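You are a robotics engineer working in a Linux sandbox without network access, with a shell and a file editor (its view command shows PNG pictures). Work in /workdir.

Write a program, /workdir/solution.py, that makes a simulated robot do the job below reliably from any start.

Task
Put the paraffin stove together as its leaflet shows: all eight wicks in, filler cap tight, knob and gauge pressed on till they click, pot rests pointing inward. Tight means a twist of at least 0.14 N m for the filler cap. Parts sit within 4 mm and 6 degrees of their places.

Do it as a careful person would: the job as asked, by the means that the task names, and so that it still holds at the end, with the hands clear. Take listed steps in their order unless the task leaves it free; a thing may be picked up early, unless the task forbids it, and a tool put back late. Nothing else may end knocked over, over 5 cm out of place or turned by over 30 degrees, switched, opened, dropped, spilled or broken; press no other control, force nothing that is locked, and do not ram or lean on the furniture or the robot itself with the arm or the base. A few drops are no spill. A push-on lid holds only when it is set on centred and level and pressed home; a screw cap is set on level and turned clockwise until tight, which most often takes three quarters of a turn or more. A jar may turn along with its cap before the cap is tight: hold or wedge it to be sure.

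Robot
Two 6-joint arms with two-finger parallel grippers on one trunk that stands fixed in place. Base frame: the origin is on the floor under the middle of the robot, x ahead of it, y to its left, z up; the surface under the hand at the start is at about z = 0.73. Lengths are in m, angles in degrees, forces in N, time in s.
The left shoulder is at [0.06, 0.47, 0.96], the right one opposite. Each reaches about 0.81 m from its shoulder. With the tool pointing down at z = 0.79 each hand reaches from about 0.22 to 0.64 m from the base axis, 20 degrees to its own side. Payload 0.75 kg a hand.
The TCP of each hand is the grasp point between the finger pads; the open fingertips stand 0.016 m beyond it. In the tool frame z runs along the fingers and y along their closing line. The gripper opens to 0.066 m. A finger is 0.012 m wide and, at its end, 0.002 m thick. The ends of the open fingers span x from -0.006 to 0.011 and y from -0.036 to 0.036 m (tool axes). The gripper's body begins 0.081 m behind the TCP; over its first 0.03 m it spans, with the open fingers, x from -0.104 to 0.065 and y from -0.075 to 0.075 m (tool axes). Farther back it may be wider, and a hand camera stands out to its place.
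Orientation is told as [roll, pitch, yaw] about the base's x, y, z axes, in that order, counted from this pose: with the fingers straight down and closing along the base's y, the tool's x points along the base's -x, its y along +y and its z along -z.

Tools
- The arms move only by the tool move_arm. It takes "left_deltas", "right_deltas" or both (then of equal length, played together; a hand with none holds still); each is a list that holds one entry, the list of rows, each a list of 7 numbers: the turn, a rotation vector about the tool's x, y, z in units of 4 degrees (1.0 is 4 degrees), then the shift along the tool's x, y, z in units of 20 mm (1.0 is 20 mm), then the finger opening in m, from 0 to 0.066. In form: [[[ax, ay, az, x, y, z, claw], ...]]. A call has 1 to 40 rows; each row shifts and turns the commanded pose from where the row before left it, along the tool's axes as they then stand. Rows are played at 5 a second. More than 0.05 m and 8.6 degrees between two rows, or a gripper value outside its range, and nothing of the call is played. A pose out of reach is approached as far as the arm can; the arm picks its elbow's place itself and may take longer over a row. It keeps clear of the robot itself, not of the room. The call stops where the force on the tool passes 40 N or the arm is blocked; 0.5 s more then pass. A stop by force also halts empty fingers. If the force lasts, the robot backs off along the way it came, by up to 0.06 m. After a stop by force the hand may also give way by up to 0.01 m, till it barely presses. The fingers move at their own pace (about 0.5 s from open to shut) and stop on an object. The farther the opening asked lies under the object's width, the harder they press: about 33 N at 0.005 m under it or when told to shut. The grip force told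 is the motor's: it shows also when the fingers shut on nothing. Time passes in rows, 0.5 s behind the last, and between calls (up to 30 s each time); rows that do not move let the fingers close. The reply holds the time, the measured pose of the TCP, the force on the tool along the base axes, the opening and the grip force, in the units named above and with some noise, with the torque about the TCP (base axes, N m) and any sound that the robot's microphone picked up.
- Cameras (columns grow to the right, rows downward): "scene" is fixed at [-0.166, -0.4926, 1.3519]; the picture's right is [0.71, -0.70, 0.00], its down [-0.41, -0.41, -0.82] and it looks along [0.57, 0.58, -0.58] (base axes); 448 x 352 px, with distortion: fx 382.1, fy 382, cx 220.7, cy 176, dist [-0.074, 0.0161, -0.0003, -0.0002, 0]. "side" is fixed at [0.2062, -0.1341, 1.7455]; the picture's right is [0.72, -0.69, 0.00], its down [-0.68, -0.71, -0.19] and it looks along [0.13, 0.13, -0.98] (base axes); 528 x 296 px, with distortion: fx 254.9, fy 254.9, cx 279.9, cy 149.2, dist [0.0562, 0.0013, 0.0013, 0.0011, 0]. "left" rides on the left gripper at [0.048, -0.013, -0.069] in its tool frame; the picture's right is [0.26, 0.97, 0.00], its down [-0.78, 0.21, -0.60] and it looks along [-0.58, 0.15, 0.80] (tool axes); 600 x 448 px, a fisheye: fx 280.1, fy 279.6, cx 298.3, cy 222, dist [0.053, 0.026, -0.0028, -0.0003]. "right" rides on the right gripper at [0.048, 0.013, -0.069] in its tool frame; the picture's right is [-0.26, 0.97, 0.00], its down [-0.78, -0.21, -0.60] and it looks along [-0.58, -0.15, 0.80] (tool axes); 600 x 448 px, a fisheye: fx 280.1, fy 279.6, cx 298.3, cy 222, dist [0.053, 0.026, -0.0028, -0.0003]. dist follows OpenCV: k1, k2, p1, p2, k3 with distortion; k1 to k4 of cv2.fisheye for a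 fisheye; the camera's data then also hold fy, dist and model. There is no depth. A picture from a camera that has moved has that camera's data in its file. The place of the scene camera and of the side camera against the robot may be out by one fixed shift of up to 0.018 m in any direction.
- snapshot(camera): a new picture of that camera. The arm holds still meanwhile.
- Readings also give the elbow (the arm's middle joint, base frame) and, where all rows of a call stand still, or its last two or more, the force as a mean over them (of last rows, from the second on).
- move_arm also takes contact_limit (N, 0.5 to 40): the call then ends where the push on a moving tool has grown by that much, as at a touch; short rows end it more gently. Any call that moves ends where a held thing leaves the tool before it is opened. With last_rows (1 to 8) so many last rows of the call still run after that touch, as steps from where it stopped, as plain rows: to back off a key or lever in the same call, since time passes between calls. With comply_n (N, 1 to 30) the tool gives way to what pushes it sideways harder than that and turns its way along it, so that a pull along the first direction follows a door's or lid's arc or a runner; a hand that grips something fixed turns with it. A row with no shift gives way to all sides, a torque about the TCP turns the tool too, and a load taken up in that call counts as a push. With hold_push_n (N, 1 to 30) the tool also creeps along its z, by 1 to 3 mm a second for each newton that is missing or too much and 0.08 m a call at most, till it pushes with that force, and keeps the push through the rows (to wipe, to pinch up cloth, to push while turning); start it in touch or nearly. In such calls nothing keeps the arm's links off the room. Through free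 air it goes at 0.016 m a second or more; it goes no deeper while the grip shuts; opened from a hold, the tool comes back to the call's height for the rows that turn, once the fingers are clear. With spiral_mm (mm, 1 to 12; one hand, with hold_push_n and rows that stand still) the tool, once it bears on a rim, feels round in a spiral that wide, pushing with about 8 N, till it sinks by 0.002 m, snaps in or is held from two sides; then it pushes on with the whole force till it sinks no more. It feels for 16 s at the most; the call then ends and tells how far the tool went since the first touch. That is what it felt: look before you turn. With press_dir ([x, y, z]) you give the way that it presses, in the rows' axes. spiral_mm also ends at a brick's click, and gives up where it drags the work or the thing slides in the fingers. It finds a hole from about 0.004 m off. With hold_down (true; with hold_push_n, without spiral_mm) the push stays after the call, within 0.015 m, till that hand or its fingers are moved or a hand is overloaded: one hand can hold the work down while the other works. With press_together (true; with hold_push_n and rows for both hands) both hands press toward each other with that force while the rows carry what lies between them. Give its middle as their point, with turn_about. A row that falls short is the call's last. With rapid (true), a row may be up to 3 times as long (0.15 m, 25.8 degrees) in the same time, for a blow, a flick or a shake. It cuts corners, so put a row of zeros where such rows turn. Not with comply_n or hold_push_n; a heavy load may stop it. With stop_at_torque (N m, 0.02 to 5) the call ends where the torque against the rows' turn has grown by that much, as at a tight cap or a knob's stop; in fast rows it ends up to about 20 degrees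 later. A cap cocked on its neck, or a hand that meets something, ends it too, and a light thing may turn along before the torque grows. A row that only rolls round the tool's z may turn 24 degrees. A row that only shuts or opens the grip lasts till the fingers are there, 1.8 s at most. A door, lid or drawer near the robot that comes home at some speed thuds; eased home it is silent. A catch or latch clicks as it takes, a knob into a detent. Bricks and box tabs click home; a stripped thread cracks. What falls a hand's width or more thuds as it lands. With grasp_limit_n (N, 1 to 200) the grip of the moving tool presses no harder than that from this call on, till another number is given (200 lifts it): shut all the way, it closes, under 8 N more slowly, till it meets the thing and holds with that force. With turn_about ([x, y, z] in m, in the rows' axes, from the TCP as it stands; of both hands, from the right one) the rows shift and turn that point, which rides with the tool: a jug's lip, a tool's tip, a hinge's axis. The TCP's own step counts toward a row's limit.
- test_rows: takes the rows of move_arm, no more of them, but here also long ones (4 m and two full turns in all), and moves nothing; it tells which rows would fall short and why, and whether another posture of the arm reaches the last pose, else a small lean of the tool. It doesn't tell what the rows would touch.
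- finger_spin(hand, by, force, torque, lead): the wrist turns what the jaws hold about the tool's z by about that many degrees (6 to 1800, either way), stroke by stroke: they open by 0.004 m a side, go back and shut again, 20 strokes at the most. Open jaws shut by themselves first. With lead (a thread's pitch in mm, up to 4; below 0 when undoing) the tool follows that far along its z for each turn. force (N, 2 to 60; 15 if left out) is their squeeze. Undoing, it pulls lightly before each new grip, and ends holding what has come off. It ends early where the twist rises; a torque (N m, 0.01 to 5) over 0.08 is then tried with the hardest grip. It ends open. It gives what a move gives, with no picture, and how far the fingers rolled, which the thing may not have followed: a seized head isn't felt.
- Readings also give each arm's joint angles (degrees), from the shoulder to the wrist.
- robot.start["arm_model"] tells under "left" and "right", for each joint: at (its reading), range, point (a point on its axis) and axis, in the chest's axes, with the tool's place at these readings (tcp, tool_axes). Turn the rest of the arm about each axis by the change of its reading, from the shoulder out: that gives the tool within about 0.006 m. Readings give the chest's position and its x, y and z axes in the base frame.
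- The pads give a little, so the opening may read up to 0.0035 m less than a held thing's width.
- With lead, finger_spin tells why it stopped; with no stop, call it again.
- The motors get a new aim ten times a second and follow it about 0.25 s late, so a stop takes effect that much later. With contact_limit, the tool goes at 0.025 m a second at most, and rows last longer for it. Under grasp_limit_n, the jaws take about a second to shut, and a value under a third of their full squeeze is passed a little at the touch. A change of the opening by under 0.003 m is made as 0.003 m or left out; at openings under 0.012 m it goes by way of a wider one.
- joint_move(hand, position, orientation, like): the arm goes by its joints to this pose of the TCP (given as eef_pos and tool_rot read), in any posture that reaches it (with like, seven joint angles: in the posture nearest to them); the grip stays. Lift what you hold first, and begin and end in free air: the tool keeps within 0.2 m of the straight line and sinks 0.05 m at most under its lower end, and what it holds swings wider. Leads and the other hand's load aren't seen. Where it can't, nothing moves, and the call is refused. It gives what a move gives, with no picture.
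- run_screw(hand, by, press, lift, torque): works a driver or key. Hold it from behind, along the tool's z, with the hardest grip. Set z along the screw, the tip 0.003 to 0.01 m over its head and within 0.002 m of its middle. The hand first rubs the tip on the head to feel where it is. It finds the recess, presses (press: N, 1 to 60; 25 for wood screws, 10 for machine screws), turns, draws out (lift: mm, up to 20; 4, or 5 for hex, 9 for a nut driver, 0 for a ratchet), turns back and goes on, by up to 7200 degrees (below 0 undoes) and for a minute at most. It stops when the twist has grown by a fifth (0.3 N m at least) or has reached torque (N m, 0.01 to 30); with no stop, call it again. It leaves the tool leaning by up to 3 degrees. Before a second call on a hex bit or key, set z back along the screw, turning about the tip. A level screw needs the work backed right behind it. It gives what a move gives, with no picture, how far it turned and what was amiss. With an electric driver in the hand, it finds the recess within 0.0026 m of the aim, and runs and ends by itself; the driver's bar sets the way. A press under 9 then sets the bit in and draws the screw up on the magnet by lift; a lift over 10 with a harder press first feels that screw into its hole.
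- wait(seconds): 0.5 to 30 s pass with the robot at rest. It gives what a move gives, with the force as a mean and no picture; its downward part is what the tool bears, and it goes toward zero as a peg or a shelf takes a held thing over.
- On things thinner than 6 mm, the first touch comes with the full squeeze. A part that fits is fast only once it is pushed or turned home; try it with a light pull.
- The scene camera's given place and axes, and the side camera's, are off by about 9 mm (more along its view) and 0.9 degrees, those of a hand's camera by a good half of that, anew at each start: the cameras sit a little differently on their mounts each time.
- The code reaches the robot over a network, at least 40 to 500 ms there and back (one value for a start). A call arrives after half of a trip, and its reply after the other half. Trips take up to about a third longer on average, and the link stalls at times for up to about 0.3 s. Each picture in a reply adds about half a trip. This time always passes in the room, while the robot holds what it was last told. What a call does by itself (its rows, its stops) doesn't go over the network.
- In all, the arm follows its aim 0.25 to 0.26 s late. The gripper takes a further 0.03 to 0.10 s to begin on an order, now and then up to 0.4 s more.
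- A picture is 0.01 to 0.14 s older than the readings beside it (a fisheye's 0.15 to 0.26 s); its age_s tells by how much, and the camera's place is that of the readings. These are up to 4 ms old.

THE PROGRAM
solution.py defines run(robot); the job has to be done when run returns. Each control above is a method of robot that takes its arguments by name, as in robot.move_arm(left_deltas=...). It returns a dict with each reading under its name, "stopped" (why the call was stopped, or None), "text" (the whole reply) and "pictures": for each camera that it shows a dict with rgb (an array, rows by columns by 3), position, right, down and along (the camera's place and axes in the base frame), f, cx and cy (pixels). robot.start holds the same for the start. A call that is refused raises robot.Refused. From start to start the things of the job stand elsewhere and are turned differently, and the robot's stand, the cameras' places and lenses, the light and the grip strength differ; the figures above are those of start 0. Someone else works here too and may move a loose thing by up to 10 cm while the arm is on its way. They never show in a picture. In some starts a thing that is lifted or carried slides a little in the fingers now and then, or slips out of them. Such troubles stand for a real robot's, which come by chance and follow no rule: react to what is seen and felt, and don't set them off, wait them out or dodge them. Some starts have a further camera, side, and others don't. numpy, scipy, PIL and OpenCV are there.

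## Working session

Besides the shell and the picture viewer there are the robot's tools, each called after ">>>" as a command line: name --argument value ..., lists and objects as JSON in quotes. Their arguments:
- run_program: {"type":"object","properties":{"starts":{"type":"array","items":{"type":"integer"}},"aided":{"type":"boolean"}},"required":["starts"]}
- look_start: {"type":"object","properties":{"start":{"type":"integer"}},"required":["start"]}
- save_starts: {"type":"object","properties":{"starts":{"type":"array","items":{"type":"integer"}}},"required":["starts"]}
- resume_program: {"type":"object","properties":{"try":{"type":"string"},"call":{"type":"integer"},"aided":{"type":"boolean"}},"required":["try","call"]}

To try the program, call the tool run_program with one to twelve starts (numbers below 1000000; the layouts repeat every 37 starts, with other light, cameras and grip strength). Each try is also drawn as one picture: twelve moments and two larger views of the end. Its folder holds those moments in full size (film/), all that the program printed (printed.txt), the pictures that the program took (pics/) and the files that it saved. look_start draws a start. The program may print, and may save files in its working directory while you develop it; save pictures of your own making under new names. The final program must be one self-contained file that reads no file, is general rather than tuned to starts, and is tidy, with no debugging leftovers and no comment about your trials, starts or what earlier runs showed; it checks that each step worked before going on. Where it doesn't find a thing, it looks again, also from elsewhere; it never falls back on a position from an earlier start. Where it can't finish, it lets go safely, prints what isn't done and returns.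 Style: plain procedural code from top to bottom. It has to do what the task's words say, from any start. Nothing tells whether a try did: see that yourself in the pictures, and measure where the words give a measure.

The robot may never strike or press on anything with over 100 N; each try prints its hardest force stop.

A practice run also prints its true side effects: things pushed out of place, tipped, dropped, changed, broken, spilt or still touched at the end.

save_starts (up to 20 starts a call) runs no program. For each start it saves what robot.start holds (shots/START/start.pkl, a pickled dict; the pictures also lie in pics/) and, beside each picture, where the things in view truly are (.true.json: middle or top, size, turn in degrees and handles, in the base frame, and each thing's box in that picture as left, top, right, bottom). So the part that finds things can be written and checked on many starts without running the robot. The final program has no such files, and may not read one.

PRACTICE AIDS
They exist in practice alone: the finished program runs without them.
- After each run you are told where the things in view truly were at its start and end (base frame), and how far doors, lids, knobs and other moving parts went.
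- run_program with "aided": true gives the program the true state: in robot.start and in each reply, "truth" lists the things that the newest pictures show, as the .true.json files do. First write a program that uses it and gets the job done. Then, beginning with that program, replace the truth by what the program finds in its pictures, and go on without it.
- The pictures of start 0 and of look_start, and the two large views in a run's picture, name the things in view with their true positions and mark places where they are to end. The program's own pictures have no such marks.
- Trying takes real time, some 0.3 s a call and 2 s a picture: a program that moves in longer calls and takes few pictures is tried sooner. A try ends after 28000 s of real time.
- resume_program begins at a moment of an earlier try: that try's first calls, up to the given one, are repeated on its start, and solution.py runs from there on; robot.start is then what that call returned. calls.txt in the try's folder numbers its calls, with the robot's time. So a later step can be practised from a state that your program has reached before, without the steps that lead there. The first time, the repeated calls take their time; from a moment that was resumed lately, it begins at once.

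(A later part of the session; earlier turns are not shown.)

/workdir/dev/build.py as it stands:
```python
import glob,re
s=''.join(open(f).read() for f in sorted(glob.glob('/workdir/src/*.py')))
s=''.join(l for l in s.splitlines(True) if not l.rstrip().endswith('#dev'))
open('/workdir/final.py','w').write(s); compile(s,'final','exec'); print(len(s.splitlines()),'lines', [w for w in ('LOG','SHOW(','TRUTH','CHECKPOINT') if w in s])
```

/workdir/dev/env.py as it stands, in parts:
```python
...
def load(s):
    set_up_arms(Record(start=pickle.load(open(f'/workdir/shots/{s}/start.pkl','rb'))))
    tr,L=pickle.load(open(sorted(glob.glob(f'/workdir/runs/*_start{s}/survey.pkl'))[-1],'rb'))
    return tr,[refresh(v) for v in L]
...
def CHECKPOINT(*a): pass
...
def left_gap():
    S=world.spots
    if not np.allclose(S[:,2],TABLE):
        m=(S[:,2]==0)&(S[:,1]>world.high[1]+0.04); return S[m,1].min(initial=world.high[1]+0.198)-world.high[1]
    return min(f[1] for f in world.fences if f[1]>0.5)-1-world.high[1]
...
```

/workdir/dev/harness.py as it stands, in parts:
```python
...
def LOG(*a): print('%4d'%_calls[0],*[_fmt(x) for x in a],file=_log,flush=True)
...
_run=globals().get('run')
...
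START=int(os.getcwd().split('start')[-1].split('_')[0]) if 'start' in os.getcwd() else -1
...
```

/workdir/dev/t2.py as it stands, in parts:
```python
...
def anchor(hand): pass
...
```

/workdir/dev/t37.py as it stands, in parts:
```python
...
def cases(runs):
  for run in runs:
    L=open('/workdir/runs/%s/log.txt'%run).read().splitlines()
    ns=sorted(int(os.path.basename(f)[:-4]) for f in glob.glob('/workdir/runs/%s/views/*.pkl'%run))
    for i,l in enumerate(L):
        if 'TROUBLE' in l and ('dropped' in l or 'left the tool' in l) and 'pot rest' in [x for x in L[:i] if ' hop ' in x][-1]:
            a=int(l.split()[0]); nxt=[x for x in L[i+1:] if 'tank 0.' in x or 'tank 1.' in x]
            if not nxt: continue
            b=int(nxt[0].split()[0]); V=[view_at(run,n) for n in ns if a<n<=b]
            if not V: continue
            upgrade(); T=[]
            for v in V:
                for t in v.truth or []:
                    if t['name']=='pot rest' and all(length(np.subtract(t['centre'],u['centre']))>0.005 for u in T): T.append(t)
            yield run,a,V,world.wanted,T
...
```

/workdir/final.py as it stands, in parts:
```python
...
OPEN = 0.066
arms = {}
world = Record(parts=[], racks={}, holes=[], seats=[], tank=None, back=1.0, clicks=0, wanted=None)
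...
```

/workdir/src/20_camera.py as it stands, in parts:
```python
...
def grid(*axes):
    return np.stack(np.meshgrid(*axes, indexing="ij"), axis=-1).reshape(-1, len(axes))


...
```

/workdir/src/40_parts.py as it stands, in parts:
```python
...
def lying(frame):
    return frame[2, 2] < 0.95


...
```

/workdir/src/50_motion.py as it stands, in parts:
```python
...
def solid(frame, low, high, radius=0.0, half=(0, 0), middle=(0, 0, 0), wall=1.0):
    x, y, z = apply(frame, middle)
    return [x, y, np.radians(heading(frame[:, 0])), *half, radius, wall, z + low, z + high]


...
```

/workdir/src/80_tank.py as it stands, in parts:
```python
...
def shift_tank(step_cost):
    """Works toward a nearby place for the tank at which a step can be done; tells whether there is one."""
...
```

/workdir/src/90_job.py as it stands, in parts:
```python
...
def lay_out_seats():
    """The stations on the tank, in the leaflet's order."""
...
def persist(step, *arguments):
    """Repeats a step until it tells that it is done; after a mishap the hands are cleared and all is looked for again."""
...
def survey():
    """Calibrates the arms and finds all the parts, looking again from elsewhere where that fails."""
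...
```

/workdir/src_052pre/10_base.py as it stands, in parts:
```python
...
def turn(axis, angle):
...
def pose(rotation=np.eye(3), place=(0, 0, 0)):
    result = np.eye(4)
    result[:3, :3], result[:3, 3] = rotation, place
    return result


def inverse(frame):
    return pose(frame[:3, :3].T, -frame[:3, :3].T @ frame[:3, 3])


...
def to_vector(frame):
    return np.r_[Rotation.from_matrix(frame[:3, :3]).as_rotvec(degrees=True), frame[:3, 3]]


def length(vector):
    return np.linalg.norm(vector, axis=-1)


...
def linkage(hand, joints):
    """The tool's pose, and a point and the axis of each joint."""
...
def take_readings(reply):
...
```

View /workdir/v/m.jpg

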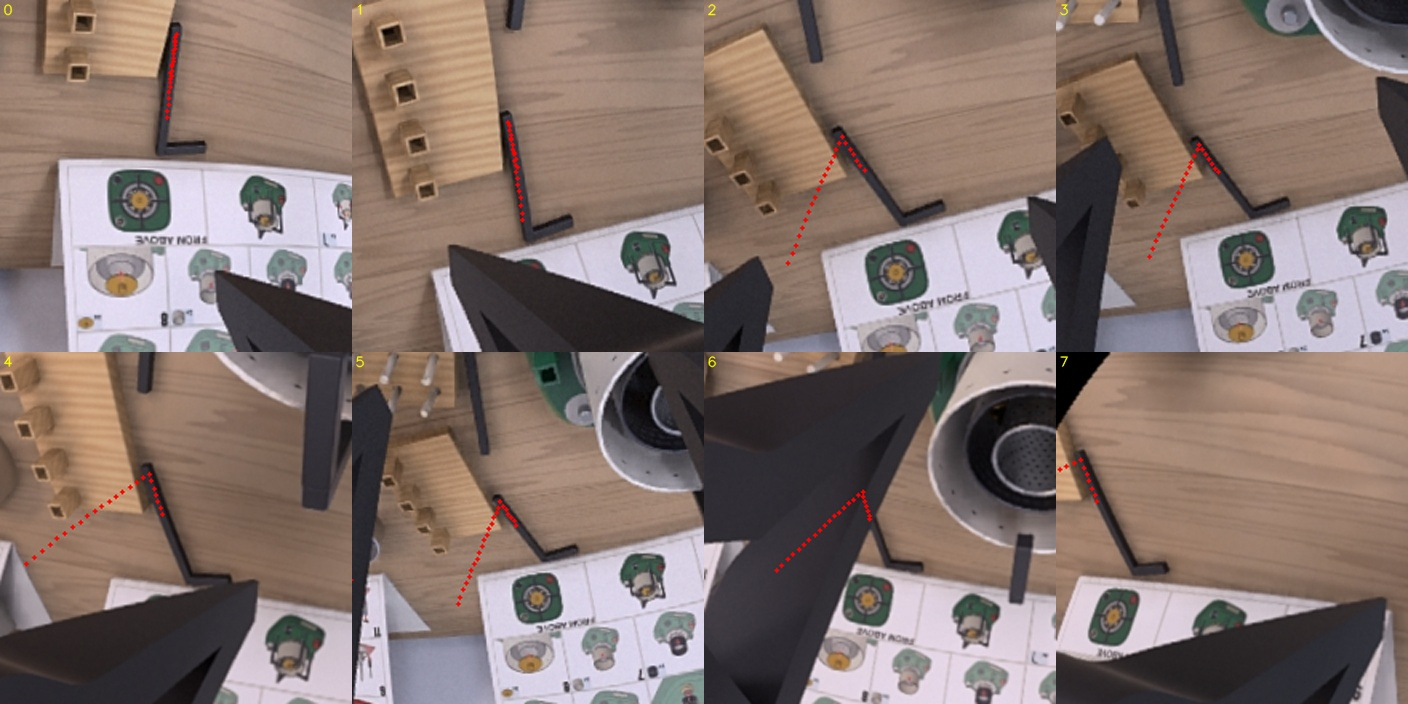

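```bash
cd /workdir; cat >> dev/env.py <<'EOF'
def keep_room():
    """old pickled worlds in mid-run: fences as they were surveyed"""
    left,right=world.high[1]+left_gap(),world.low[1]-0.05
    world.spots=grid(np.arange(world.low[0], world.back - 0.05, 0.01),np.arange(world.low[1],left,0.01),[TABLE])
    world.fences=[solid(pose(place=(x,y,TABLE)),0,h,0,(1,1)) for x,y,h in ((world.back+1,0,0.3),(0,left+1,0.065),(0,right-1,0.08),(0,right-1.12,0.16))]
    for p in world.parts: p.cramped=False
EOF
sed -i 's/upgrade();/keep_room();/' dev/t36.py dev/t37.py; export OMP_NUM_THREADS=1; (python3 dev/t36.py 051_start1009 > /tmp/a.txt 2>&1 & python3 dev/t36.py 051_start1011 > /tmp/b.txt 2>&1; wait); cat /tmp/a.txt /tmp/b.txt
```

```text
051_start1009 456 14 found [ 0.47 -0.1   0.73] tilt 89 False err 3 [([0.48, -0.1, 0.74], 90)] 23s
051_start1009 670 14 found [ 0.68 -0.11  0.73] tilt 91 False err 204 [([0.48, -0.1, 0.74], 90)] 29s
051_start1011 451 14 found [0.49 0.05 0.73] tilt 90 False err 4 [([0.49, 0.05, 0.74], 90)] 24s
051_start1011 665 14 found [ 0.63 -0.04  0.77] tilt 83 False err 173 [([0.49, 0.05, 0.74], 90)] 30s
```

```bash
cd /workdir; cat > dev/main_mix2.py <<'EOF'
# starts >= 1000: no wicks; a forced shift of the tank; test drops of the spreader and of one pot rest
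if START>=1000:
    def assemble():
        survey(); lay_out_seats(); CHECKPOINT("surveyed"); persist(bring_tank)
        t0=world.tank[:2,3].copy(); want=0.06*turn('z',[0,90,-90][START%3])[:2,0]
        def forced():
            if length(world.tank[:2,3]-t0)>0.02: return True
            ok=shift_tank(lambda: 300*length(world.tank[:2,3]-t0-want)); LOG('FORCED shift',ok,world.tank[:2,3]-t0); return not ok
        for seat in world.seats:
            if seat.kind=='gauge': persist(forced)
            if seat.kind!='wick':
                CHECKPOINT(seat.kind); persist(mount, [part for part in world.parts if part.kind == seat.kind])
    import collections
    _pick=pick; _n=collections.Counter(); _rng=np.random.default_rng(START); _armed=[None]; _send=send
    def pick(part,hand,hold):
        _pick(part,hand,hold); _n[part.kind]+=1
        if (part.kind,_n[part.kind]) in [('flame spreader',1),('pot rest',1+START%4)] and not lying(part.pose): _armed[0]=hand
    def send(hand,aims,grip=None,**o):
        if _armed[0]!=hand or len(aims)<10 or arms[hand].load is None: return _send(hand,aims,grip,**o)
        _armed[0]=None; arm=arms[hand]; k=int(_rng.integers(3,7)); aims=aims[:k+2]; LOG('DROP',arm.load.kind,k)
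        frames=[linkage(hand,j)[0] for j in [arm.aim,*aims]]
        rows=[(to_vector(inverse(a)@b)/[4,4,4,.02,.02,.02]).tolist()+[0.0 if i<k else min(arm.width+0.012,OPEN)] for i,(a,b) in enumerate(zip(frames,frames[1:]))]
        reply=dict(world.robot.move_arm(**{hand+'_deltas':[rows]})); take_readings(reply); anchor(hand); reply['stopped']='dropped'; return reply
def main(robot): _run(robot)
EOF
cp dev/main_mix2.py dev/main.py; cp dev/stub.py solution.py; cat solution.py; python3 dev/build.py; rm -rf src_052; cp -r src src_052; df -h /workdir | tail -1
```

```text
import sys
sys.path.insert(0,'/workdir/dev')
from harness import run
2262 lines []
/dev/vda        252G   27G   55G  33% /
```

>>> run_program --starts '[111,148,113,124,118,144,1012,1013,1014,1015,1016,1017]' --aided true

```text
start 111: the program ran to its end; ended at 1918 s after 1032 calls; force stops 0; side effects: none; picture: runs/052_start111/film.png
truly, at the start (base frame, m): stove tank middle [0.543, -0.045, 0.78], turned -81.0 degrees; stove wick middle [0.316, -0.146, 0.767], turned -22.0 degrees; stove wick middle [0.349, -0.16, 0.767], turned -22.0 degrees; stove wick middle [0.302, -0.179, 0.767], turned -22.0 degrees; stove wick middle [0.335, -0.193, 0.767], turned -22.0 degrees; stove wick middle [0.288, -0.212, 0.767], turned -22.0 degrees; stove wick middle [0.322, -0.226, 0.767], turned -22.0 degrees; stove wick middle [0.275, -0.246, 0.767], turned -22.0 degrees; stove wick middle [0.308, -0.259, 0.767], turned -22.0 degrees; inner sleeve middle [0.288, 0.235, 0.767], turned -102.0 degrees; outer sleeve middle [0.408, 0.17, 0.764], turned 109.0 degrees; heat shield middle [0.574, 0.218, 0.774], turned -134.0 degrees; flame spreader middle [0.288, 0.158, 0.743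], turned -2.0 degrees; pot rest middle [0.498, -0.266, 0.819], turned -75.0 degrees; pot rest middle [0.539, -0.255, 0.819], turned -75.0 degrees; pot rest middle [0.579, -0.243, 0.819], turned -75.0 degrees
truly, at the end (base frame, m): stove tank middle [0.358, 0.001, 0.78], turned -93.0 degrees; stove wick middle [0.326, -0.01, 0.817], turned -30.0 degrees; inner sleeve middle [0.358, 0.002, 0.859], turned -63.0 degrees; outer sleeve middle [0.359, 0.001, 0.856], turned 150.0 degrees; heat shield middle [0.357, 0.001, 0.866], turned -137.0 degrees; flame spreader middle [0.357, 0.001, 0.9], turned 54.0 degrees; pot rest middle [0.419, -0.003, 0.86], turned -3.0 degrees; pot rest middle [0.361, 0.061, 0.859], turned 87.0 degrees; pot rest middle [0.298, 0.004, 0.86], turned 177.0 degrees; pot rest middle [0.354, -0.06, 0.86], turned -93.0 degrees; filler cap middle [0.287, -0.063, 0.796], turned 93.0 degrees; wick knob middle [0.294, 0.073, 0.797], turned -135.0 degrees; fuel gauge middle [0.422, -0.071, 0.797], turned 159.0 degrees; cloves pot middle [0.32, 0.439, 0.758], turned -90.0 degrees; pepper pot middle [0.32, 0.501, 0.758], turned -90.0 degrees; feed worm middle [0.315, -0.475, 0.75], turned -90.0 degrees
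The stove is put together.
calls 1032 clock 1918.1 cpu 98

start 148: the program ran to its end; ended at 1824 s after 998 calls; force stops 0; side effects: none; picture: runs/052_start148/film.png
truly, at the start (base frame, m): stove tank middle [0.543, -0.045, 0.78], turned -81.0 degrees; stove wick middle [0.316, -0.146, 0.767], turned -22.0 degrees; stove wick middle [0.349, -0.16, 0.767], turned -22.0 degrees; stove wick middle [0.302, -0.179, 0.767], turned -22.0 degrees; stove wick middle [0.335, -0.193, 0.767], turned -22.0 degrees; stove wick middle [0.288, -0.212, 0.767], turned -22.0 degrees; stove wick middle [0.322, -0.226, 0.767], turned -22.0 degrees; stove wick middle [0.275, -0.246, 0.767], turned -22.0 degrees; stove wick middle [0.308, -0.259, 0.767], turned -22.0 degrees; inner sleeve middle [0.288, 0.235, 0.767], turned -102.0 degrees; outer sleeve middle [0.408, 0.17, 0.764], turned 109.0 degrees; heat shield middle [0.574, 0.218, 0.774], turned -134.0 degrees; flame spreader middle [0.288, 0.158, 0.743], turned -2.0 degrees; pot rest middle [0.498, -0.266, 0.819], turned -75.0 degrees; pot rest middle [0.539, -0.255, 0.819], turned -75.0 degrees; pot rest middle [0.579, -0.243, 0.819], turned -75.0 degrees
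truly, at the end (base frame, m): stove tank middle [0.354, 0.014, 0.78], turned -91.0 degrees; stove wick middle [0.323, 0.001, 0.817], turned -59.0 degrees; inner sleeve middle [0.355, 0.015, 0.859], turned -168.0 degrees; outer sleeve middle [0.353, 0.014, 0.856], turned 48.0 degrees; heat shield middle [0.354, 0.014, 0.866], turned -149.0 degrees; flame spreader middle [0.355, 0.014, 0.9], turned 28.0 degrees; pot rest middle [0.414, 0.012, 0.86], turned -1.0 degrees; pot rest middle [0.355, 0.075, 0.86], turned 90.0 degrees; pot rest middle [0.294, 0.014, 0.86], turned 177.0 degrees; pot rest middle [0.353, -0.047, 0.86], turned -90.0 degrees; filler cap middle [0.285, -0.053, 0.796], turned -171.0 degrees; wick knob middle [0.287, 0.083, 0.797], turned -139.0 degrees; fuel gauge middle [0.421, -0.056, 0.797], turned 145.0 degrees; cloves pot middle [0.32, 0.439, 0.758], turned -90.0 degrees; pepper pot middle [0.32, 0.501, 0.758], turned -90.0 degrees; feed worm middle [0.315, -0.475, 0.75], turned -90.0 degrees
The stove is put together.
calls 998 clock 1824.0 cpu 87

start 113: the program ran to its end; ended at 2593 s after 1104 calls; force stops 0; side effects: none; picture: runs/052_start113/film.png
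truly, at the start (base frame, m): stove tank middle [0.564, 0.057, 0.78], turned 91.0 degrees; stove wick middle [0.356, -0.105, 0.767], turned -1.0 degrees; stove wick middle [0.392, -0.105, 0.767], turned -1.0 degrees; stove wick middle [0.355, -0.141, 0.767], turned -1.0 degrees; stove wick middle [0.391, -0.141, 0.767], turned -1.0 degrees; stove wick middle [0.355, -0.177, 0.767], turned -1.0 degrees; stove wick middle [0.391, -0.177, 0.767], turned -1.0 degrees; stove wick middle [0.354, -0.213, 0.767], turned -1.0 degrees; stove wick middle [0.39, -0.213, 0.767], turned -1.0 degrees; inner sleeve middle [0.389, 0.293, 0.767], turned -1.0 degrees; outer sleeve middle [0.492, 0.262, 0.764], turned 5.0 degrees; heat shield middle [0.64, 0.242, 0.774], turned 5.0 degrees; flame spreader middle [0.387, 0.192, 0.743], turned 132.0 degrees; pot rest middle [0.522, -0.23, 0.819], turned -88.0 degrees; pot rest middle [0.564, -0.229, 0.819], turned -88.0 degrees; pot rest middle [0.606, -0.227, 0.819], turned -88.0 degrees
truly, at the end (base frame, m): stove tank middle [0.399, 0.044, 0.78], turned 96.0 degrees; stove wick middle [0.431, 0.034, 0.817], turned -43.0 degrees; stove wick middle [0.382, 0.074, 0.817], turned -24.0 degrees; inner sleeve middle [0.398, 0.044, 0.859], turned 20.0 degrees; outer sleeve middle [0.398, 0.044, 0.856], turned -4.0 degrees; heat shield middle [0.398, 0.045, 0.866], turned -64.0 degrees; flame spreader middle [0.398, 0.045, 0.9], turned -177.0 degrees; pot rest middle [0.393, 0.105, 0.86], turned 96.0 degrees; pot rest middle [0.459, 0.05, 0.86], turned 6.0 degrees; pot rest middle [0.339, 0.038, 0.86], turned -174.0 degrees; pot rest middle [0.405, -0.016, 0.86], turned -84.0 degrees; filler cap middle [0.459, 0.119, 0.796], turned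 99.0 degrees; wick knob middle [0.473, -0.017, 0.797], turned 78.0 degrees; fuel gauge middle [0.324, 0.105, 0.797], turned 102.0 degrees; feed worm middle [0.365, -0.425, 0.75], turned -90.0 degrees; cloves pot middle [0.37, 0.489, 0.758], turned -90.0 degrees
The stove is put together.
calls 1104 clock 2592.6 cpu 129

start 124: the program ran to its end; ended at 2015 s after 1066 calls; force stops 0; side effects: none; picture: runs/052_start124/film.png
truly, at the start (base frame, m): stove tank middle [0.507, 0.043, 0.78], turned 180.0 degrees; stove wick middle [0.303, -0.141, 0.767], turned 18.0 degrees; stove wick middle [0.337, -0.13, 0.767], turned 18.0 degrees; stove wick middle [0.314, -0.175, 0.767], turned 18.0 degrees; stove wick middle [0.348, -0.164, 0.767], turned 18.0 degrees; stove wick middle [0.325, -0.209, 0.767], turned 18.0 degrees; stove wick middle [0.359, -0.198, 0.767], turned 18.0 degrees; stove wick middle [0.336, -0.244, 0.767], turned 18.0 degrees; stove wick middle [0.37, -0.233, 0.767], turned 18.0 degrees; inner sleeve middle [0.331, 0.282, 0.767], turned 14.0 degrees; outer sleeve middle [0.43, 0.255, 0.764], turned 0.0 degrees; heat shield middle [0.573, 0.247, 0.774], turned 117.0 degrees; flame spreader middle [0.329, 0.2, 0.743], turned -81.0 degrees; pot rest middle [0.487, -0.153, 0.819], turned -99.0 degrees; pot rest middle [0.528, -0.16, 0.819], turned -99.0 degrees; pot rest middle [0.57, -0.166, 0.819], turned -99.0 degrees
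truly, at the end (base frame, m): stove tank middle [0.394, 0.045, 0.78], turned -175.0 degrees; stove wick middle [0.379, 0.076, 0.817], turned -26.0 degrees; stove wick middle [0.426, 0.035, 0.817], turned -27.0 degrees; inner sleeve middle [0.394, 0.045, 0.859], turned 30.0 degrees; outer sleeve middle [0.393, 0.046, 0.856], turned 20.0 degrees; heat shield middle [0.393, 0.045, 0.866], turned 61.0 degrees; flame spreader middle [0.394, 0.046, 0.9], turned -46.0 degrees; pot rest middle [0.389, 0.105, 0.86], turned 95.0 degrees; pot rest middle [0.454, 0.05, 0.86], turned 5.0 degrees; pot rest middle [0.334, 0.04, 0.859], turned -175.0 degrees; pot rest middle [0.399, -0.015, 0.86], turned -85.0 degrees; filler cap middle [0.32, 0.107, 0.796], turned -59.0 degrees; wick knob middle [0.455, 0.119, 0.797], turned -95.0 degrees; fuel gauge middle [0.332, -0.028, 0.797], turned -171.0 degrees; feed worm middle [0.315, -0.425, 0.75], turned -90.0 degrees; cloves pot middle [0.32, 0.489, 0.758], turned -90.0 degrees
The stove is put together.
calls 1066 clock 2015.4 cpu 109

start 118: the program ran to its end; ended at 1933 s after 1022 calls; force stops 0; side effects: none; picture: runs/052_start118/film.png
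truly, at the start (base frame, m): stove tank middle [0.533, 0.001, 0.78], turned -93.0 degrees; stove wick middle [0.313, -0.135, 0.767], turned 17.0 degrees; stove wick middle [0.347, -0.124, 0.767], turned 17.0 degrees; stove wick middle [0.323, -0.169, 0.767], turned 17.0 degrees; stove wick middle [0.358, -0.159, 0.767], turned 17.0 degrees; stove wick middle [0.334, -0.204, 0.767], turned 17.0 degrees; stove wick middle [0.368, -0.193, 0.767], turned 17.0 degrees; stove wick middle [0.345, -0.238, 0.767], turned 17.0 degrees; stove wick middle [0.379, -0.228, 0.767], turned 17.0 degrees; inner sleeve middle [0.422, 0.161, 0.767], turned 3.0 degrees; outer sleeve middle [0.421, 0.258, 0.764], turned -15.0 degrees; heat shield middle [0.572, 0.196, 0.774], turned -78.0 degrees; flame spreader middle [0.292, 0.203, 0.743], turned -3.0 degrees; pot rest middle [0.504, -0.207, 0.819], turned -90.0 degrees; pot rest middle [0.546, -0.207, 0.819], turned -90.0 degrees; pot rest middle [0.588, -0.207, 0.819], turned -90.0 degrees
truly, at the end (base frame, m): stove tank middle [0.358, 0.036, 0.78], turned -88.0 degrees; stove wick middle [0.344, 0.066, 0.817], turned 76.0 degrees; stove wick middle [0.389, 0.049, 0.817], turned -11.0 degrees; stove wick middle [0.326, 0.047, 0.817], turned 34.0 degrees; stove wick middle [0.37, 0.067, 0.817], turned -12.0 degrees; stove wick middle [0.39, 0.023, 0.817], turned 66.0 degrees; inner sleeve middle [0.358, 0.036, 0.859], turned -8.0 degrees; outer sleeve middle [0.357, 0.036, 0.856], turned -73.0 degrees; heat shield middle [0.357, 0.036, 0.866], turned -103.0 degrees; flame spreader middle [0.357, 0.035, 0.9], turned 28.0 degrees; pot rest middle [0.356, 0.096, 0.859], turned 92.0 degrees; pot rest middle [0.418, 0.039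, 0.86], turned 2.0 degrees; pot rest middle [0.298, 0.033, 0.859], turned -178.0 degrees; pot rest middle [0.359, -0.025, 0.86], turned -88.0 degrees; filler cap middle [0.292, -0.034, 0.796], turned 116.0 degrees; wick knob middle [0.288, 0.101, 0.797], turned 78.0 degrees
The stove is put together.
calls 1022 clock 1933.3 cpu 95

start 144: the program ran to its end; ended at 2064 s after 1085 calls; force stops 0; side effects: none; picture: runs/052_start144/film.png
truly, at the start (base frame, m): stove tank middle [0.618, 0.186, 0.78], turned 96.0 degrees; stove wick middle [0.408, 0.006, 0.767], turned -8.0 degrees; stove wick middle [0.443, 0.001, 0.767], turned -8.0 degrees; stove wick middle [0.403, -0.029, 0.767], turned -8.0 degrees; stove wick middle [0.438, -0.035, 0.767], turned -8.0 degrees; stove wick middle [0.398, -0.065, 0.767], turned -8.0 degrees; stove wick middle [0.433, -0.07, 0.767], turned -8.0 degrees; stove wick middle [0.392, -0.101, 0.767], turned -8.0 degrees; stove wick middle [0.428, -0.106, 0.767], turned -8.0 degrees; inner sleeve middle [0.32, 0.412, 0.767], turned 152.0 degrees; outer sleeve middle [0.439, 0.398, 0.764], turned 39.0 degrees; heat shield middle [0.637, 0.386, 0.774], turned -5.0 degrees; flame spreader middle [0.435, 0.199, 0.743], turned -47.0 degrees; pot rest middle [0.506, -0.064, 0.819], turned -91.0 degrees; pot rest middle [0.548, -0.064, 0.819], turned -91.0 degrees; pot rest middle [0.59, -0.064, 0.819], turned -91.0 degrees
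truly, at the end (base frame, m): stove tank middle [0.393, 0.158, 0.78], turned 103.0 degrees; stove wick middle [0.426, 0.153, 0.817], turned -2.0 degrees; stove wick middle [0.36, 0.163, 0.817], turned 33.0 degrees; stove wick middle [0.373, 0.186, 0.817], turned -31.0 degrees; inner sleeve middle [0.392, 0.158, 0.859], turned 121.0 degrees; outer sleeve middle [0.393, 0.158, 0.856], turned 6.0 degrees; heat shield middle [0.392, 0.158, 0.866], turned -82.0 degrees; flame spreader middle [0.392, 0.159, 0.9], turned -64.0 degrees; pot rest middle [0.379, 0.216, 0.86], turned 103.0 degrees; pot rest middle [0.451, 0.172, 0.86], turned 13.0 degrees; pot rest middle [0.334, 0.144, 0.86], turned -167.0 degrees; pot rest middle [0.407, 0.1, 0.859], turned -77.0 degrees; filler cap middle [0.443, 0.24, 0.796], turned 168.0 degrees; wick knob middle [0.475, 0.108, 0.797], turned -75.0 degrees; fuel gauge middle [0.311, 0.208, 0.797], turned 83.0 degrees; mill bridge middle [0.35, -0.425, 0.736], turned -90.0 degrees
The stove is put together.
calls 1085 clock 2063.7 cpu 122

start 1012: the program ran to its end; ended at 1633 s after 808 calls; force stops 0; side effects: none; picture: runs/052_start1012/film.png
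truly, at the start (base frame, m): stove tank middle [0.507, 0.043, 0.78], turned 180.0 degrees; stove wick middle [0.303, -0.141, 0.767], turned 18.0 degrees; stove wick middle [0.337, -0.13, 0.767], turned 18.0 degrees; stove wick middle [0.314, -0.175, 0.767], turned 18.0 degrees; stove wick middle [0.348, -0.164, 0.767], turned 18.0 degrees; stove wick middle [0.325, -0.209, 0.767], turned 18.0 degrees; stove wick middle [0.359, -0.198, 0.767], turned 18.0 degrees; stove wick middle [0.336, -0.244, 0.767], turned 18.0 degrees; stove wick middle [0.37, -0.233, 0.767], turned 18.0 degrees; inner sleeve middle [0.331, 0.282, 0.767], turned 14.0 degrees; outer sleeve middle [0.43, 0.255, 0.764], turned 0.0 degrees; heat shield middle [0.573, 0.247, 0.774], turned 117.0 degrees; flame spreader middle [0.329, 0.2, 0.743], turned -81.0 degrees; pot rest middle [0.487, -0.153, 0.819], turned -99.0 degrees; pot rest middle [0.528, -0.16, 0.819], turned -99.0 degrees; pot rest middle [0.57, -0.166, 0.819], turned -99.0 degrees
truly, at the end (base frame, m): stove tank middle [0.385, 0.084, 0.78], turned -178.0 degrees; stove wick middle [0.303, -0.141, 0.767], turned 18.0 degrees; stove wick middle [0.337, -0.13, 0.767], turned 18.0 degrees; stove wick middle [0.314, -0.175, 0.767], turned 18.0 degrees; stove wick middle [0.348, -0.164, 0.767], turned 18.0 degrees; stove wick middle [0.325, -0.209, 0.767], turned 18.0 degrees; stove wick middle [0.359, -0.198, 0.767], turned 18.0 degrees; stove wick middle [0.336, -0.244, 0.767], turned 18.0 degrees; stove wick middle [0.37, -0.233, 0.767], turned 18.0 degrees; inner sleeve middle [0.385, 0.084, 0.859], turned 1.0 degrees; outer sleeve middle [0.384, 0.085, 0.856], turned -14.0 degrees; heat shield middle [0.384, 0.084,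 0.866], turned 105.0 degrees; flame spreader middle [0.385, 0.084, 0.9], turned 161.0 degrees; pot rest middle [0.387, 0.024, 0.859], turned -88.0 degrees; pot rest middle [0.382, 0.144, 0.86], turned 92.0 degrees; pot rest middle [0.445, 0.088, 0.86], turned 2.0 degrees
Not fitted: wick, wick, wick, wick, wick, wick, wick, wick.
calls 808 clock 1632.8 cpu 186

start 1013: the program ran to its end; ended at 2236 s after 920 calls; force stops 0; side effects: ps rest0 on the floor; picture: runs/052_start1013/film.png
truly, at the start (base frame, m): stove tank middle [0.533, 0.116, 0.78], turned -100.0 degrees; stove wick middle [0.328, -0.021, 0.767], turned 3.0 degrees; stove wick middle [0.363, -0.019, 0.767], turned 3.0 degrees; stove wick middle [0.33, -0.057, 0.767], turned 3.0 degrees; stove wick middle [0.365, -0.055, 0.767], turned 3.0 degrees; stove wick middle [0.332, -0.093, 0.767], turned 3.0 degrees; stove wick middle [0.367, -0.091, 0.767], turned 3.0 degrees; stove wick middle [0.334, -0.129, 0.767], turned 3.0 degrees; stove wick middle [0.369, -0.127, 0.767], turned 3.0 degrees; inner sleeve middle [0.309, 0.346, 0.767], turned 98.0 degrees; outer sleeve middle [0.437, 0.334, 0.764], turned 83.0 degrees; heat shield middle [0.579, 0.327, 0.774], turned 11.0 degrees; flame spreader middle [0.317, 0.156, 0.743], turned -76.0 degrees; pot rest middle [0.456, -0.087, 0.819], turned -96.0 degrees; pot rest middle [0.498, -0.091, 0.819], turned -96.0 degrees; pot rest middle [0.54, -0.096, 0.819], turned -96.0 degrees
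truly, at the end (base frame, m): stove tank middle [0.378, 0.125, 0.78], turned -94.0 degrees; stove wick middle [0.328, -0.021, 0.767], turned 3.0 degrees; stove wick middle [0.363, -0.019, 0.767], turned 3.0 degrees; stove wick middle [0.33, -0.057, 0.767], turned 3.0 degrees; stove wick middle [0.365, -0.055, 0.767], turned 3.0 degrees; stove wick middle [0.332, -0.093, 0.767], turned 3.0 degrees; stove wick middle [0.367, -0.091, 0.767], turned 3.0 degrees; stove wick middle [0.334, -0.129, 0.767], turned 3.0 degrees; stove wick middle [0.369, -0.127, 0.767], turned 3.0 degrees; inner sleeve middle [0.378, 0.126, 0.859], turned 78.0 degrees; outer sleeve middle [0.378, 0.125, 0.856], turned 62.0 degrees; heat shield middle [0.378, 0.127, 0.866], turned -22.0 degrees; flame spreader middle [0.378, 0.127, 0.9], turned -56.0 degrees; pot rest middle [0.498, -0.004, 0.005], turned 104.0 degrees; pot rest middle [0.497, -0.093, 0.819], turned -96.0 degrees; pot rest middle [0.539, -0.097, 0.819], turned -96.0 degrees
Gave up: the pot rest is not where it was.
Not fitted: wick, wick, wick, wick, wick, wick, wick, wick, pot rest, pot rest, pot rest, pot rest.
calls 920 clock 2236.2 cpu 427

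start 1014: the program ran to its end; ended at 3397 s after 1471 calls; force stops 0; side effects: none; picture: runs/052_start1014/film.png
truly, at the start (base frame, m): stove tank middle [0.605, 0.085, 0.78], turned -90.0 degrees; stove wick middle [0.437, -0.101, 0.767], turned -8.0 degrees; stove wick middle [0.473, -0.106, 0.767], turned -8.0 degrees; stove wick middle [0.432, -0.136, 0.767], turned -8.0 degrees; stove wick middle [0.468, -0.142, 0.767], turned -8.0 degrees; stove wick middle [0.427, -0.172, 0.767], turned -8.0 degrees; stove wick middle [0.462, -0.177, 0.767], turned -8.0 degrees; stove wick middle [0.422, -0.208, 0.767], turned -8.0 degrees; stove wick middle [0.457, -0.213, 0.767], turned -8.0 degrees; inner sleeve middle [0.397, 0.303, 0.767], turned 17.0 degrees; outer sleeve middle [0.489, 0.304, 0.764], turned 90.0 degrees; heat shield middle [0.742, 0.376, 0.774], turned -53.0 degrees; flame spreader middle [0.408, 0.097, 0.743], turned -73.0 degrees; pot rest middle [0.536, -0.096, 0.819], turned -84.0 degrees; pot rest middle [0.577, -0.092, 0.819], turned -84.0 degrees; pot rest middle [0.619, -0.088, 0.819], turned -84.0 degrees
truly, at the end (base frame, m): stove tank middle [0.441, 0.074, 0.78], turned -80.0 degrees; stove wick middle [0.437, -0.101, 0.767], turned -8.0 degrees; stove wick middle [0.473, -0.106, 0.767], turned -8.0 degrees; stove wick middle [0.432, -0.136, 0.767], turned -8.0 degrees; stove wick middle [0.468, -0.142, 0.767], turned -8.0 degrees; stove wick middle [0.427, -0.172, 0.767], turned -8.0 degrees; stove wick middle [0.462, -0.177, 0.767], turned -8.0 degrees; stove wick middle [0.422, -0.208, 0.767], turned -8.0 degrees; stove wick middle [0.457, -0.213, 0.767], turned -8.0 degrees; inner sleeve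 middle [0.44, 0.074, 0.859], turned 26.0 degrees; outer sleeve middle [0.44, 0.074, 0.856], turned 26.0 degrees; heat shield middle [0.441, 0.074, 0.866], turned -103.0 degrees; flame spreader middle [0.44, 0.074, 0.9], turned -35.0 degrees; pot rest middle [0.5, 0.085, 0.86], turned 10.0 degrees; pot rest middle [0.585, 0.03, 0.735], turned -40.0 degrees; pot rest middle [0.43, 0.133, 0.859], turned 100.0 degrees
Gave up: no hand gets at the fallen pot rest.
Not fitted: wick, wick, wick, wick, wick, wick, wick, wick, pot rest.
calls 1471 clock 3396.5 cpu 946

start 1015: the program ran to its end; ended at 1858 s after 930 calls; force stops 0; side effects: none; picture: runs/052_start1015/film.png
truly, at the start (base frame, m): stove tank middle [0.537, 0.0, 0.78], turned -83.0 degrees; stove wick middle [0.291, -0.09, 0.767], turned -2.0 degrees; stove wick middle [0.327, -0.092, 0.767], turned -2.0 degrees; stove wick middle [0.29, -0.126, 0.767], turned -2.0 degrees; stove wick middle [0.326, -0.128, 0.767], turned -2.0 degrees; stove wick middle [0.289, -0.162, 0.767], turned -2.0 degrees; stove wick middle [0.325, -0.164, 0.767], turned -2.0 degrees; stove wick middle [0.288, -0.198, 0.767], turned -2.0 degrees; stove wick middle [0.323, -0.2, 0.767], turned -2.0 degrees; inner sleeve middle [0.314, 0.035, 0.767], turned 0.0 degrees; outer sleeve middle [0.423, 0.331, 0.764], turned 126.0 degrees; heat shield middle [0.631, 0.325, 0.774], turned 97.0 degrees; flame spreader middle [0.341, 0.184, 0.743], turned 9.0 degrees; pot rest middle [0.471, -0.219, 0.819], turned -80.0 degrees; pot rest middle [0.513, -0.212, 0.819], turned -80.0 degrees; pot rest middle [0.554, -0.205, 0.819], turned -80.0 degrees
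truly, at the end (base frame, m): stove tank middle [0.367, 0.134, 0.78], turned -87.0 degrees; stove wick middle [0.291, -0.09, 0.767], turned -2.0 degrees; stove wick middle [0.327, -0.092, 0.767], turned -2.0 degrees; stove wick middle [0.29, -0.126, 0.767], turned -2.0 degrees; stove wick middle [0.326, -0.128, 0.767], turned -2.0 degrees; stove wick middle [0.289, -0.162, 0.767], turned -2.0 degrees; stove wick middle [0.325, -0.164, 0.767], turned -2.0 degrees; stove wick middle [0.288, -0.198, 0.767], turned -2.0 degrees; stove wick middle [0.323, -0.2, 0.767], turned -2.0 degrees; inner sleeve middle [0.368, 0.134, 0.859], turned 18.0 degrees; outer sleeve middle [0.366, 0.134, 0.856], turned 38.0 degrees; heat shield middle [0.366, 0.135, 0.866], turned 21.0 degrees; flame spreader middle [0.367, 0.133, 0.9], turned -38.0 degrees; pot rest middle [0.365, 0.194, 0.86], turned 93.0 degrees; pot rest middle [0.307, 0.131, 0.859], turned -177.0 degrees; pot rest middle [0.427, 0.136, 0.859], turned 3.0 degrees
Not fitted: wick, wick, wick, wick, wick, wick, wick, wick.
calls 930 clock 1857.5 cpu 174

start 1016: the program ran to its end; ended at 2589 s after 1153 calls; force stops 0; side effects: none; picture: runs/052_start1016/film.png
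truly, at the start (base frame, m): stove tank middle [0.464, 0.076, 0.78], turned 87.0 degrees; stove wick middle [0.398, -0.101, 0.767], turned -16.0 degrees; stove wick middle [0.433, -0.11, 0.767], turned -16.0 degrees; stove wick middle [0.388, -0.135, 0.767], turned -16.0 degrees; stove wick middle [0.423, -0.145, 0.767], turned -16.0 degrees; stove wick middle [0.379, -0.17, 0.767], turned -16.0 degrees; stove wick middle [0.413, -0.18, 0.767], turned -16.0 degrees; stove wick middle [0.369, -0.205, 0.767], turned -16.0 degrees; stove wick middle [0.404, -0.214, 0.767], turned -16.0 degrees; inner sleeve middle [0.262, 0.328, 0.767], turned -1.0 degrees; outer sleeve middle [0.412, 0.379, 0.764], turned -133.0 degrees; heat shield middle [0.611, 0.297, 0.774], turned 169.0 degrees; flame spreader middle [0.311, 0.245, 0.743], turned -13.0 degrees; pot rest middle [0.505, -0.133, 0.819], turned -75.0 degrees; pot rest middle [0.546, -0.121, 0.819], turned -75.0 degrees; pot rest middle [0.586, -0.11, 0.819], turned -75.0 degrees
truly, at the end (base frame, m): stove tank middle [0.368, 0.047, 0.78], turned 93.0 degrees; stove wick middle [0.399, -0.102, 0.767], turned -13.0 degrees; stove wick middle [0.434, -0.11, 0.767], turned -12.0 degrees; stove wick middle [0.392, -0.138, 0.767], turned -12.0 degrees; stove wick middle [0.427, -0.145, 0.767], turned -12.0 degrees; stove wick middle [0.386, -0.173, 0.767], turned -29.0 degrees; stove wick middle [0.419, -0.18, 0.767], turned -12.0 degrees; stove wick middle [0.376, -0.208, 0.767], turned -12.0 degrees; stove wick middle [0.411, -0.216, 0.767], turned -12.0 degrees; inner sleeve middle [0.368, 0.046, 0.859], turned -18.0 degrees; outer sleeve middle [0.368, 0.047, 0.856], turned -160.0 degrees; heat shield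 middle [0.368, 0.048, 0.866], turned 142.0 degrees; flame spreader middle [0.369, 0.047, 0.9], turned -84.0 degrees; pot rest middle [0.429, 0.05, 0.86], turned 3.0 degrees; pot rest middle [0.364, 0.108, 0.86], turned 90.0 degrees; pot rest middle [0.308, 0.044, 0.859], turned -177.0 degrees
Not fitted: wick, wick, wick, wick, wick, wick, wick, wick.
calls 1153 clock 2588.7 cpu 660

start 1017: the program ran to its end; ended at 2013 s after 952 calls; force stops 0; side effects: ps rest0 is still touched; picture: runs/052_start1017/film.png
truly, at the start (base frame, m): stove tank middle [0.588, 0.062, 0.78], turned 93.0 degrees; stove wick middle [0.404, -0.05, 0.767], turned -11.0 degrees; stove wick middle [0.44, -0.056, 0.767], turned -11.0 degrees; stove wick middle [0.397, -0.085, 0.767], turned -11.0 degrees; stove wick middle [0.433, -0.092, 0.767], turned -11.0 degrees; stove wick middle [0.391, -0.12, 0.767], turned -11.0 degrees; stove wick middle [0.426, -0.127, 0.767], turned -11.0 degrees; stove wick middle [0.384, -0.156, 0.767], turned -11.0 degrees; stove wick middle [0.419, -0.162, 0.767], turned -11.0 degrees; inner sleeve middle [0.327, 0.134, 0.767], turned 20.0 degrees; outer sleeve middle [0.496, 0.249, 0.764], turned -7.0 degrees; heat shield middle [0.661, 0.266, 0.774], turned 27.0 degrees; flame spreader middle [0.372, 0.264, 0.743], turned -8.0 degrees; pot rest middle [0.574, -0.163, 0.819], turned -81.0 degrees; pot rest middle [0.615, -0.156, 0.819], turned -81.0 degrees; pot rest middle [0.657, -0.15, 0.819], turned -81.0 degrees
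truly, at the end (base frame, m): stove tank middle [0.425, 0.131, 0.78], turned 90.0 degrees; stove wick middle [0.404, -0.05, 0.767], turned -11.0 degrees; stove wick middle [0.44, -0.056, 0.767], turned -11.0 degrees; stove wick middle [0.397, -0.085, 0.767], turned -11.0 degrees; stove wick middle [0.433, -0.092, 0.767], turned -11.0 degrees; stove wick middle [0.391, -0.12, 0.767], turned -11.0 degrees; stove wick middle [0.426, -0.127, 0.767], turned -11.0 degrees; stove wick middle [0.384, -0.156, 0.767], turned -11.0 degrees; stove wick middle [0.419, -0.162, 0.767], turned -11.0 degrees; inner sleeve middle [0.426, 0.131, 0.859], turned 23.0 degrees; outer sleeve middle [0.426, 0.132, 0.856], turned -23.0 degrees; heat shield middle [0.425, 0.129, 0.866], turned 54.0 degrees; flame spreader middle [0.426, 0.132, 0.9], turned -64.0 degrees; pot rest middle [0.31, 0.092, 0.971], turned -176.0 degrees; pot rest middle [0.616, -0.157, 0.819], turned -81.0 degrees; pot rest middle [0.657, -0.15, 0.819], turned -81.0 degrees
Gave up: the tank is not where it was.
While clearing the hands: the tank is not where it was.
While clearing the hands: the tank is not where it was.
While clearing the hands: the tank is not where it was.
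Not fitted: wick, wick, wick, wick, wick, wick, wick, wick, pot rest, pot rest, pot rest, pot rest.
calls 952 clock 2013.3 cpu 242
```

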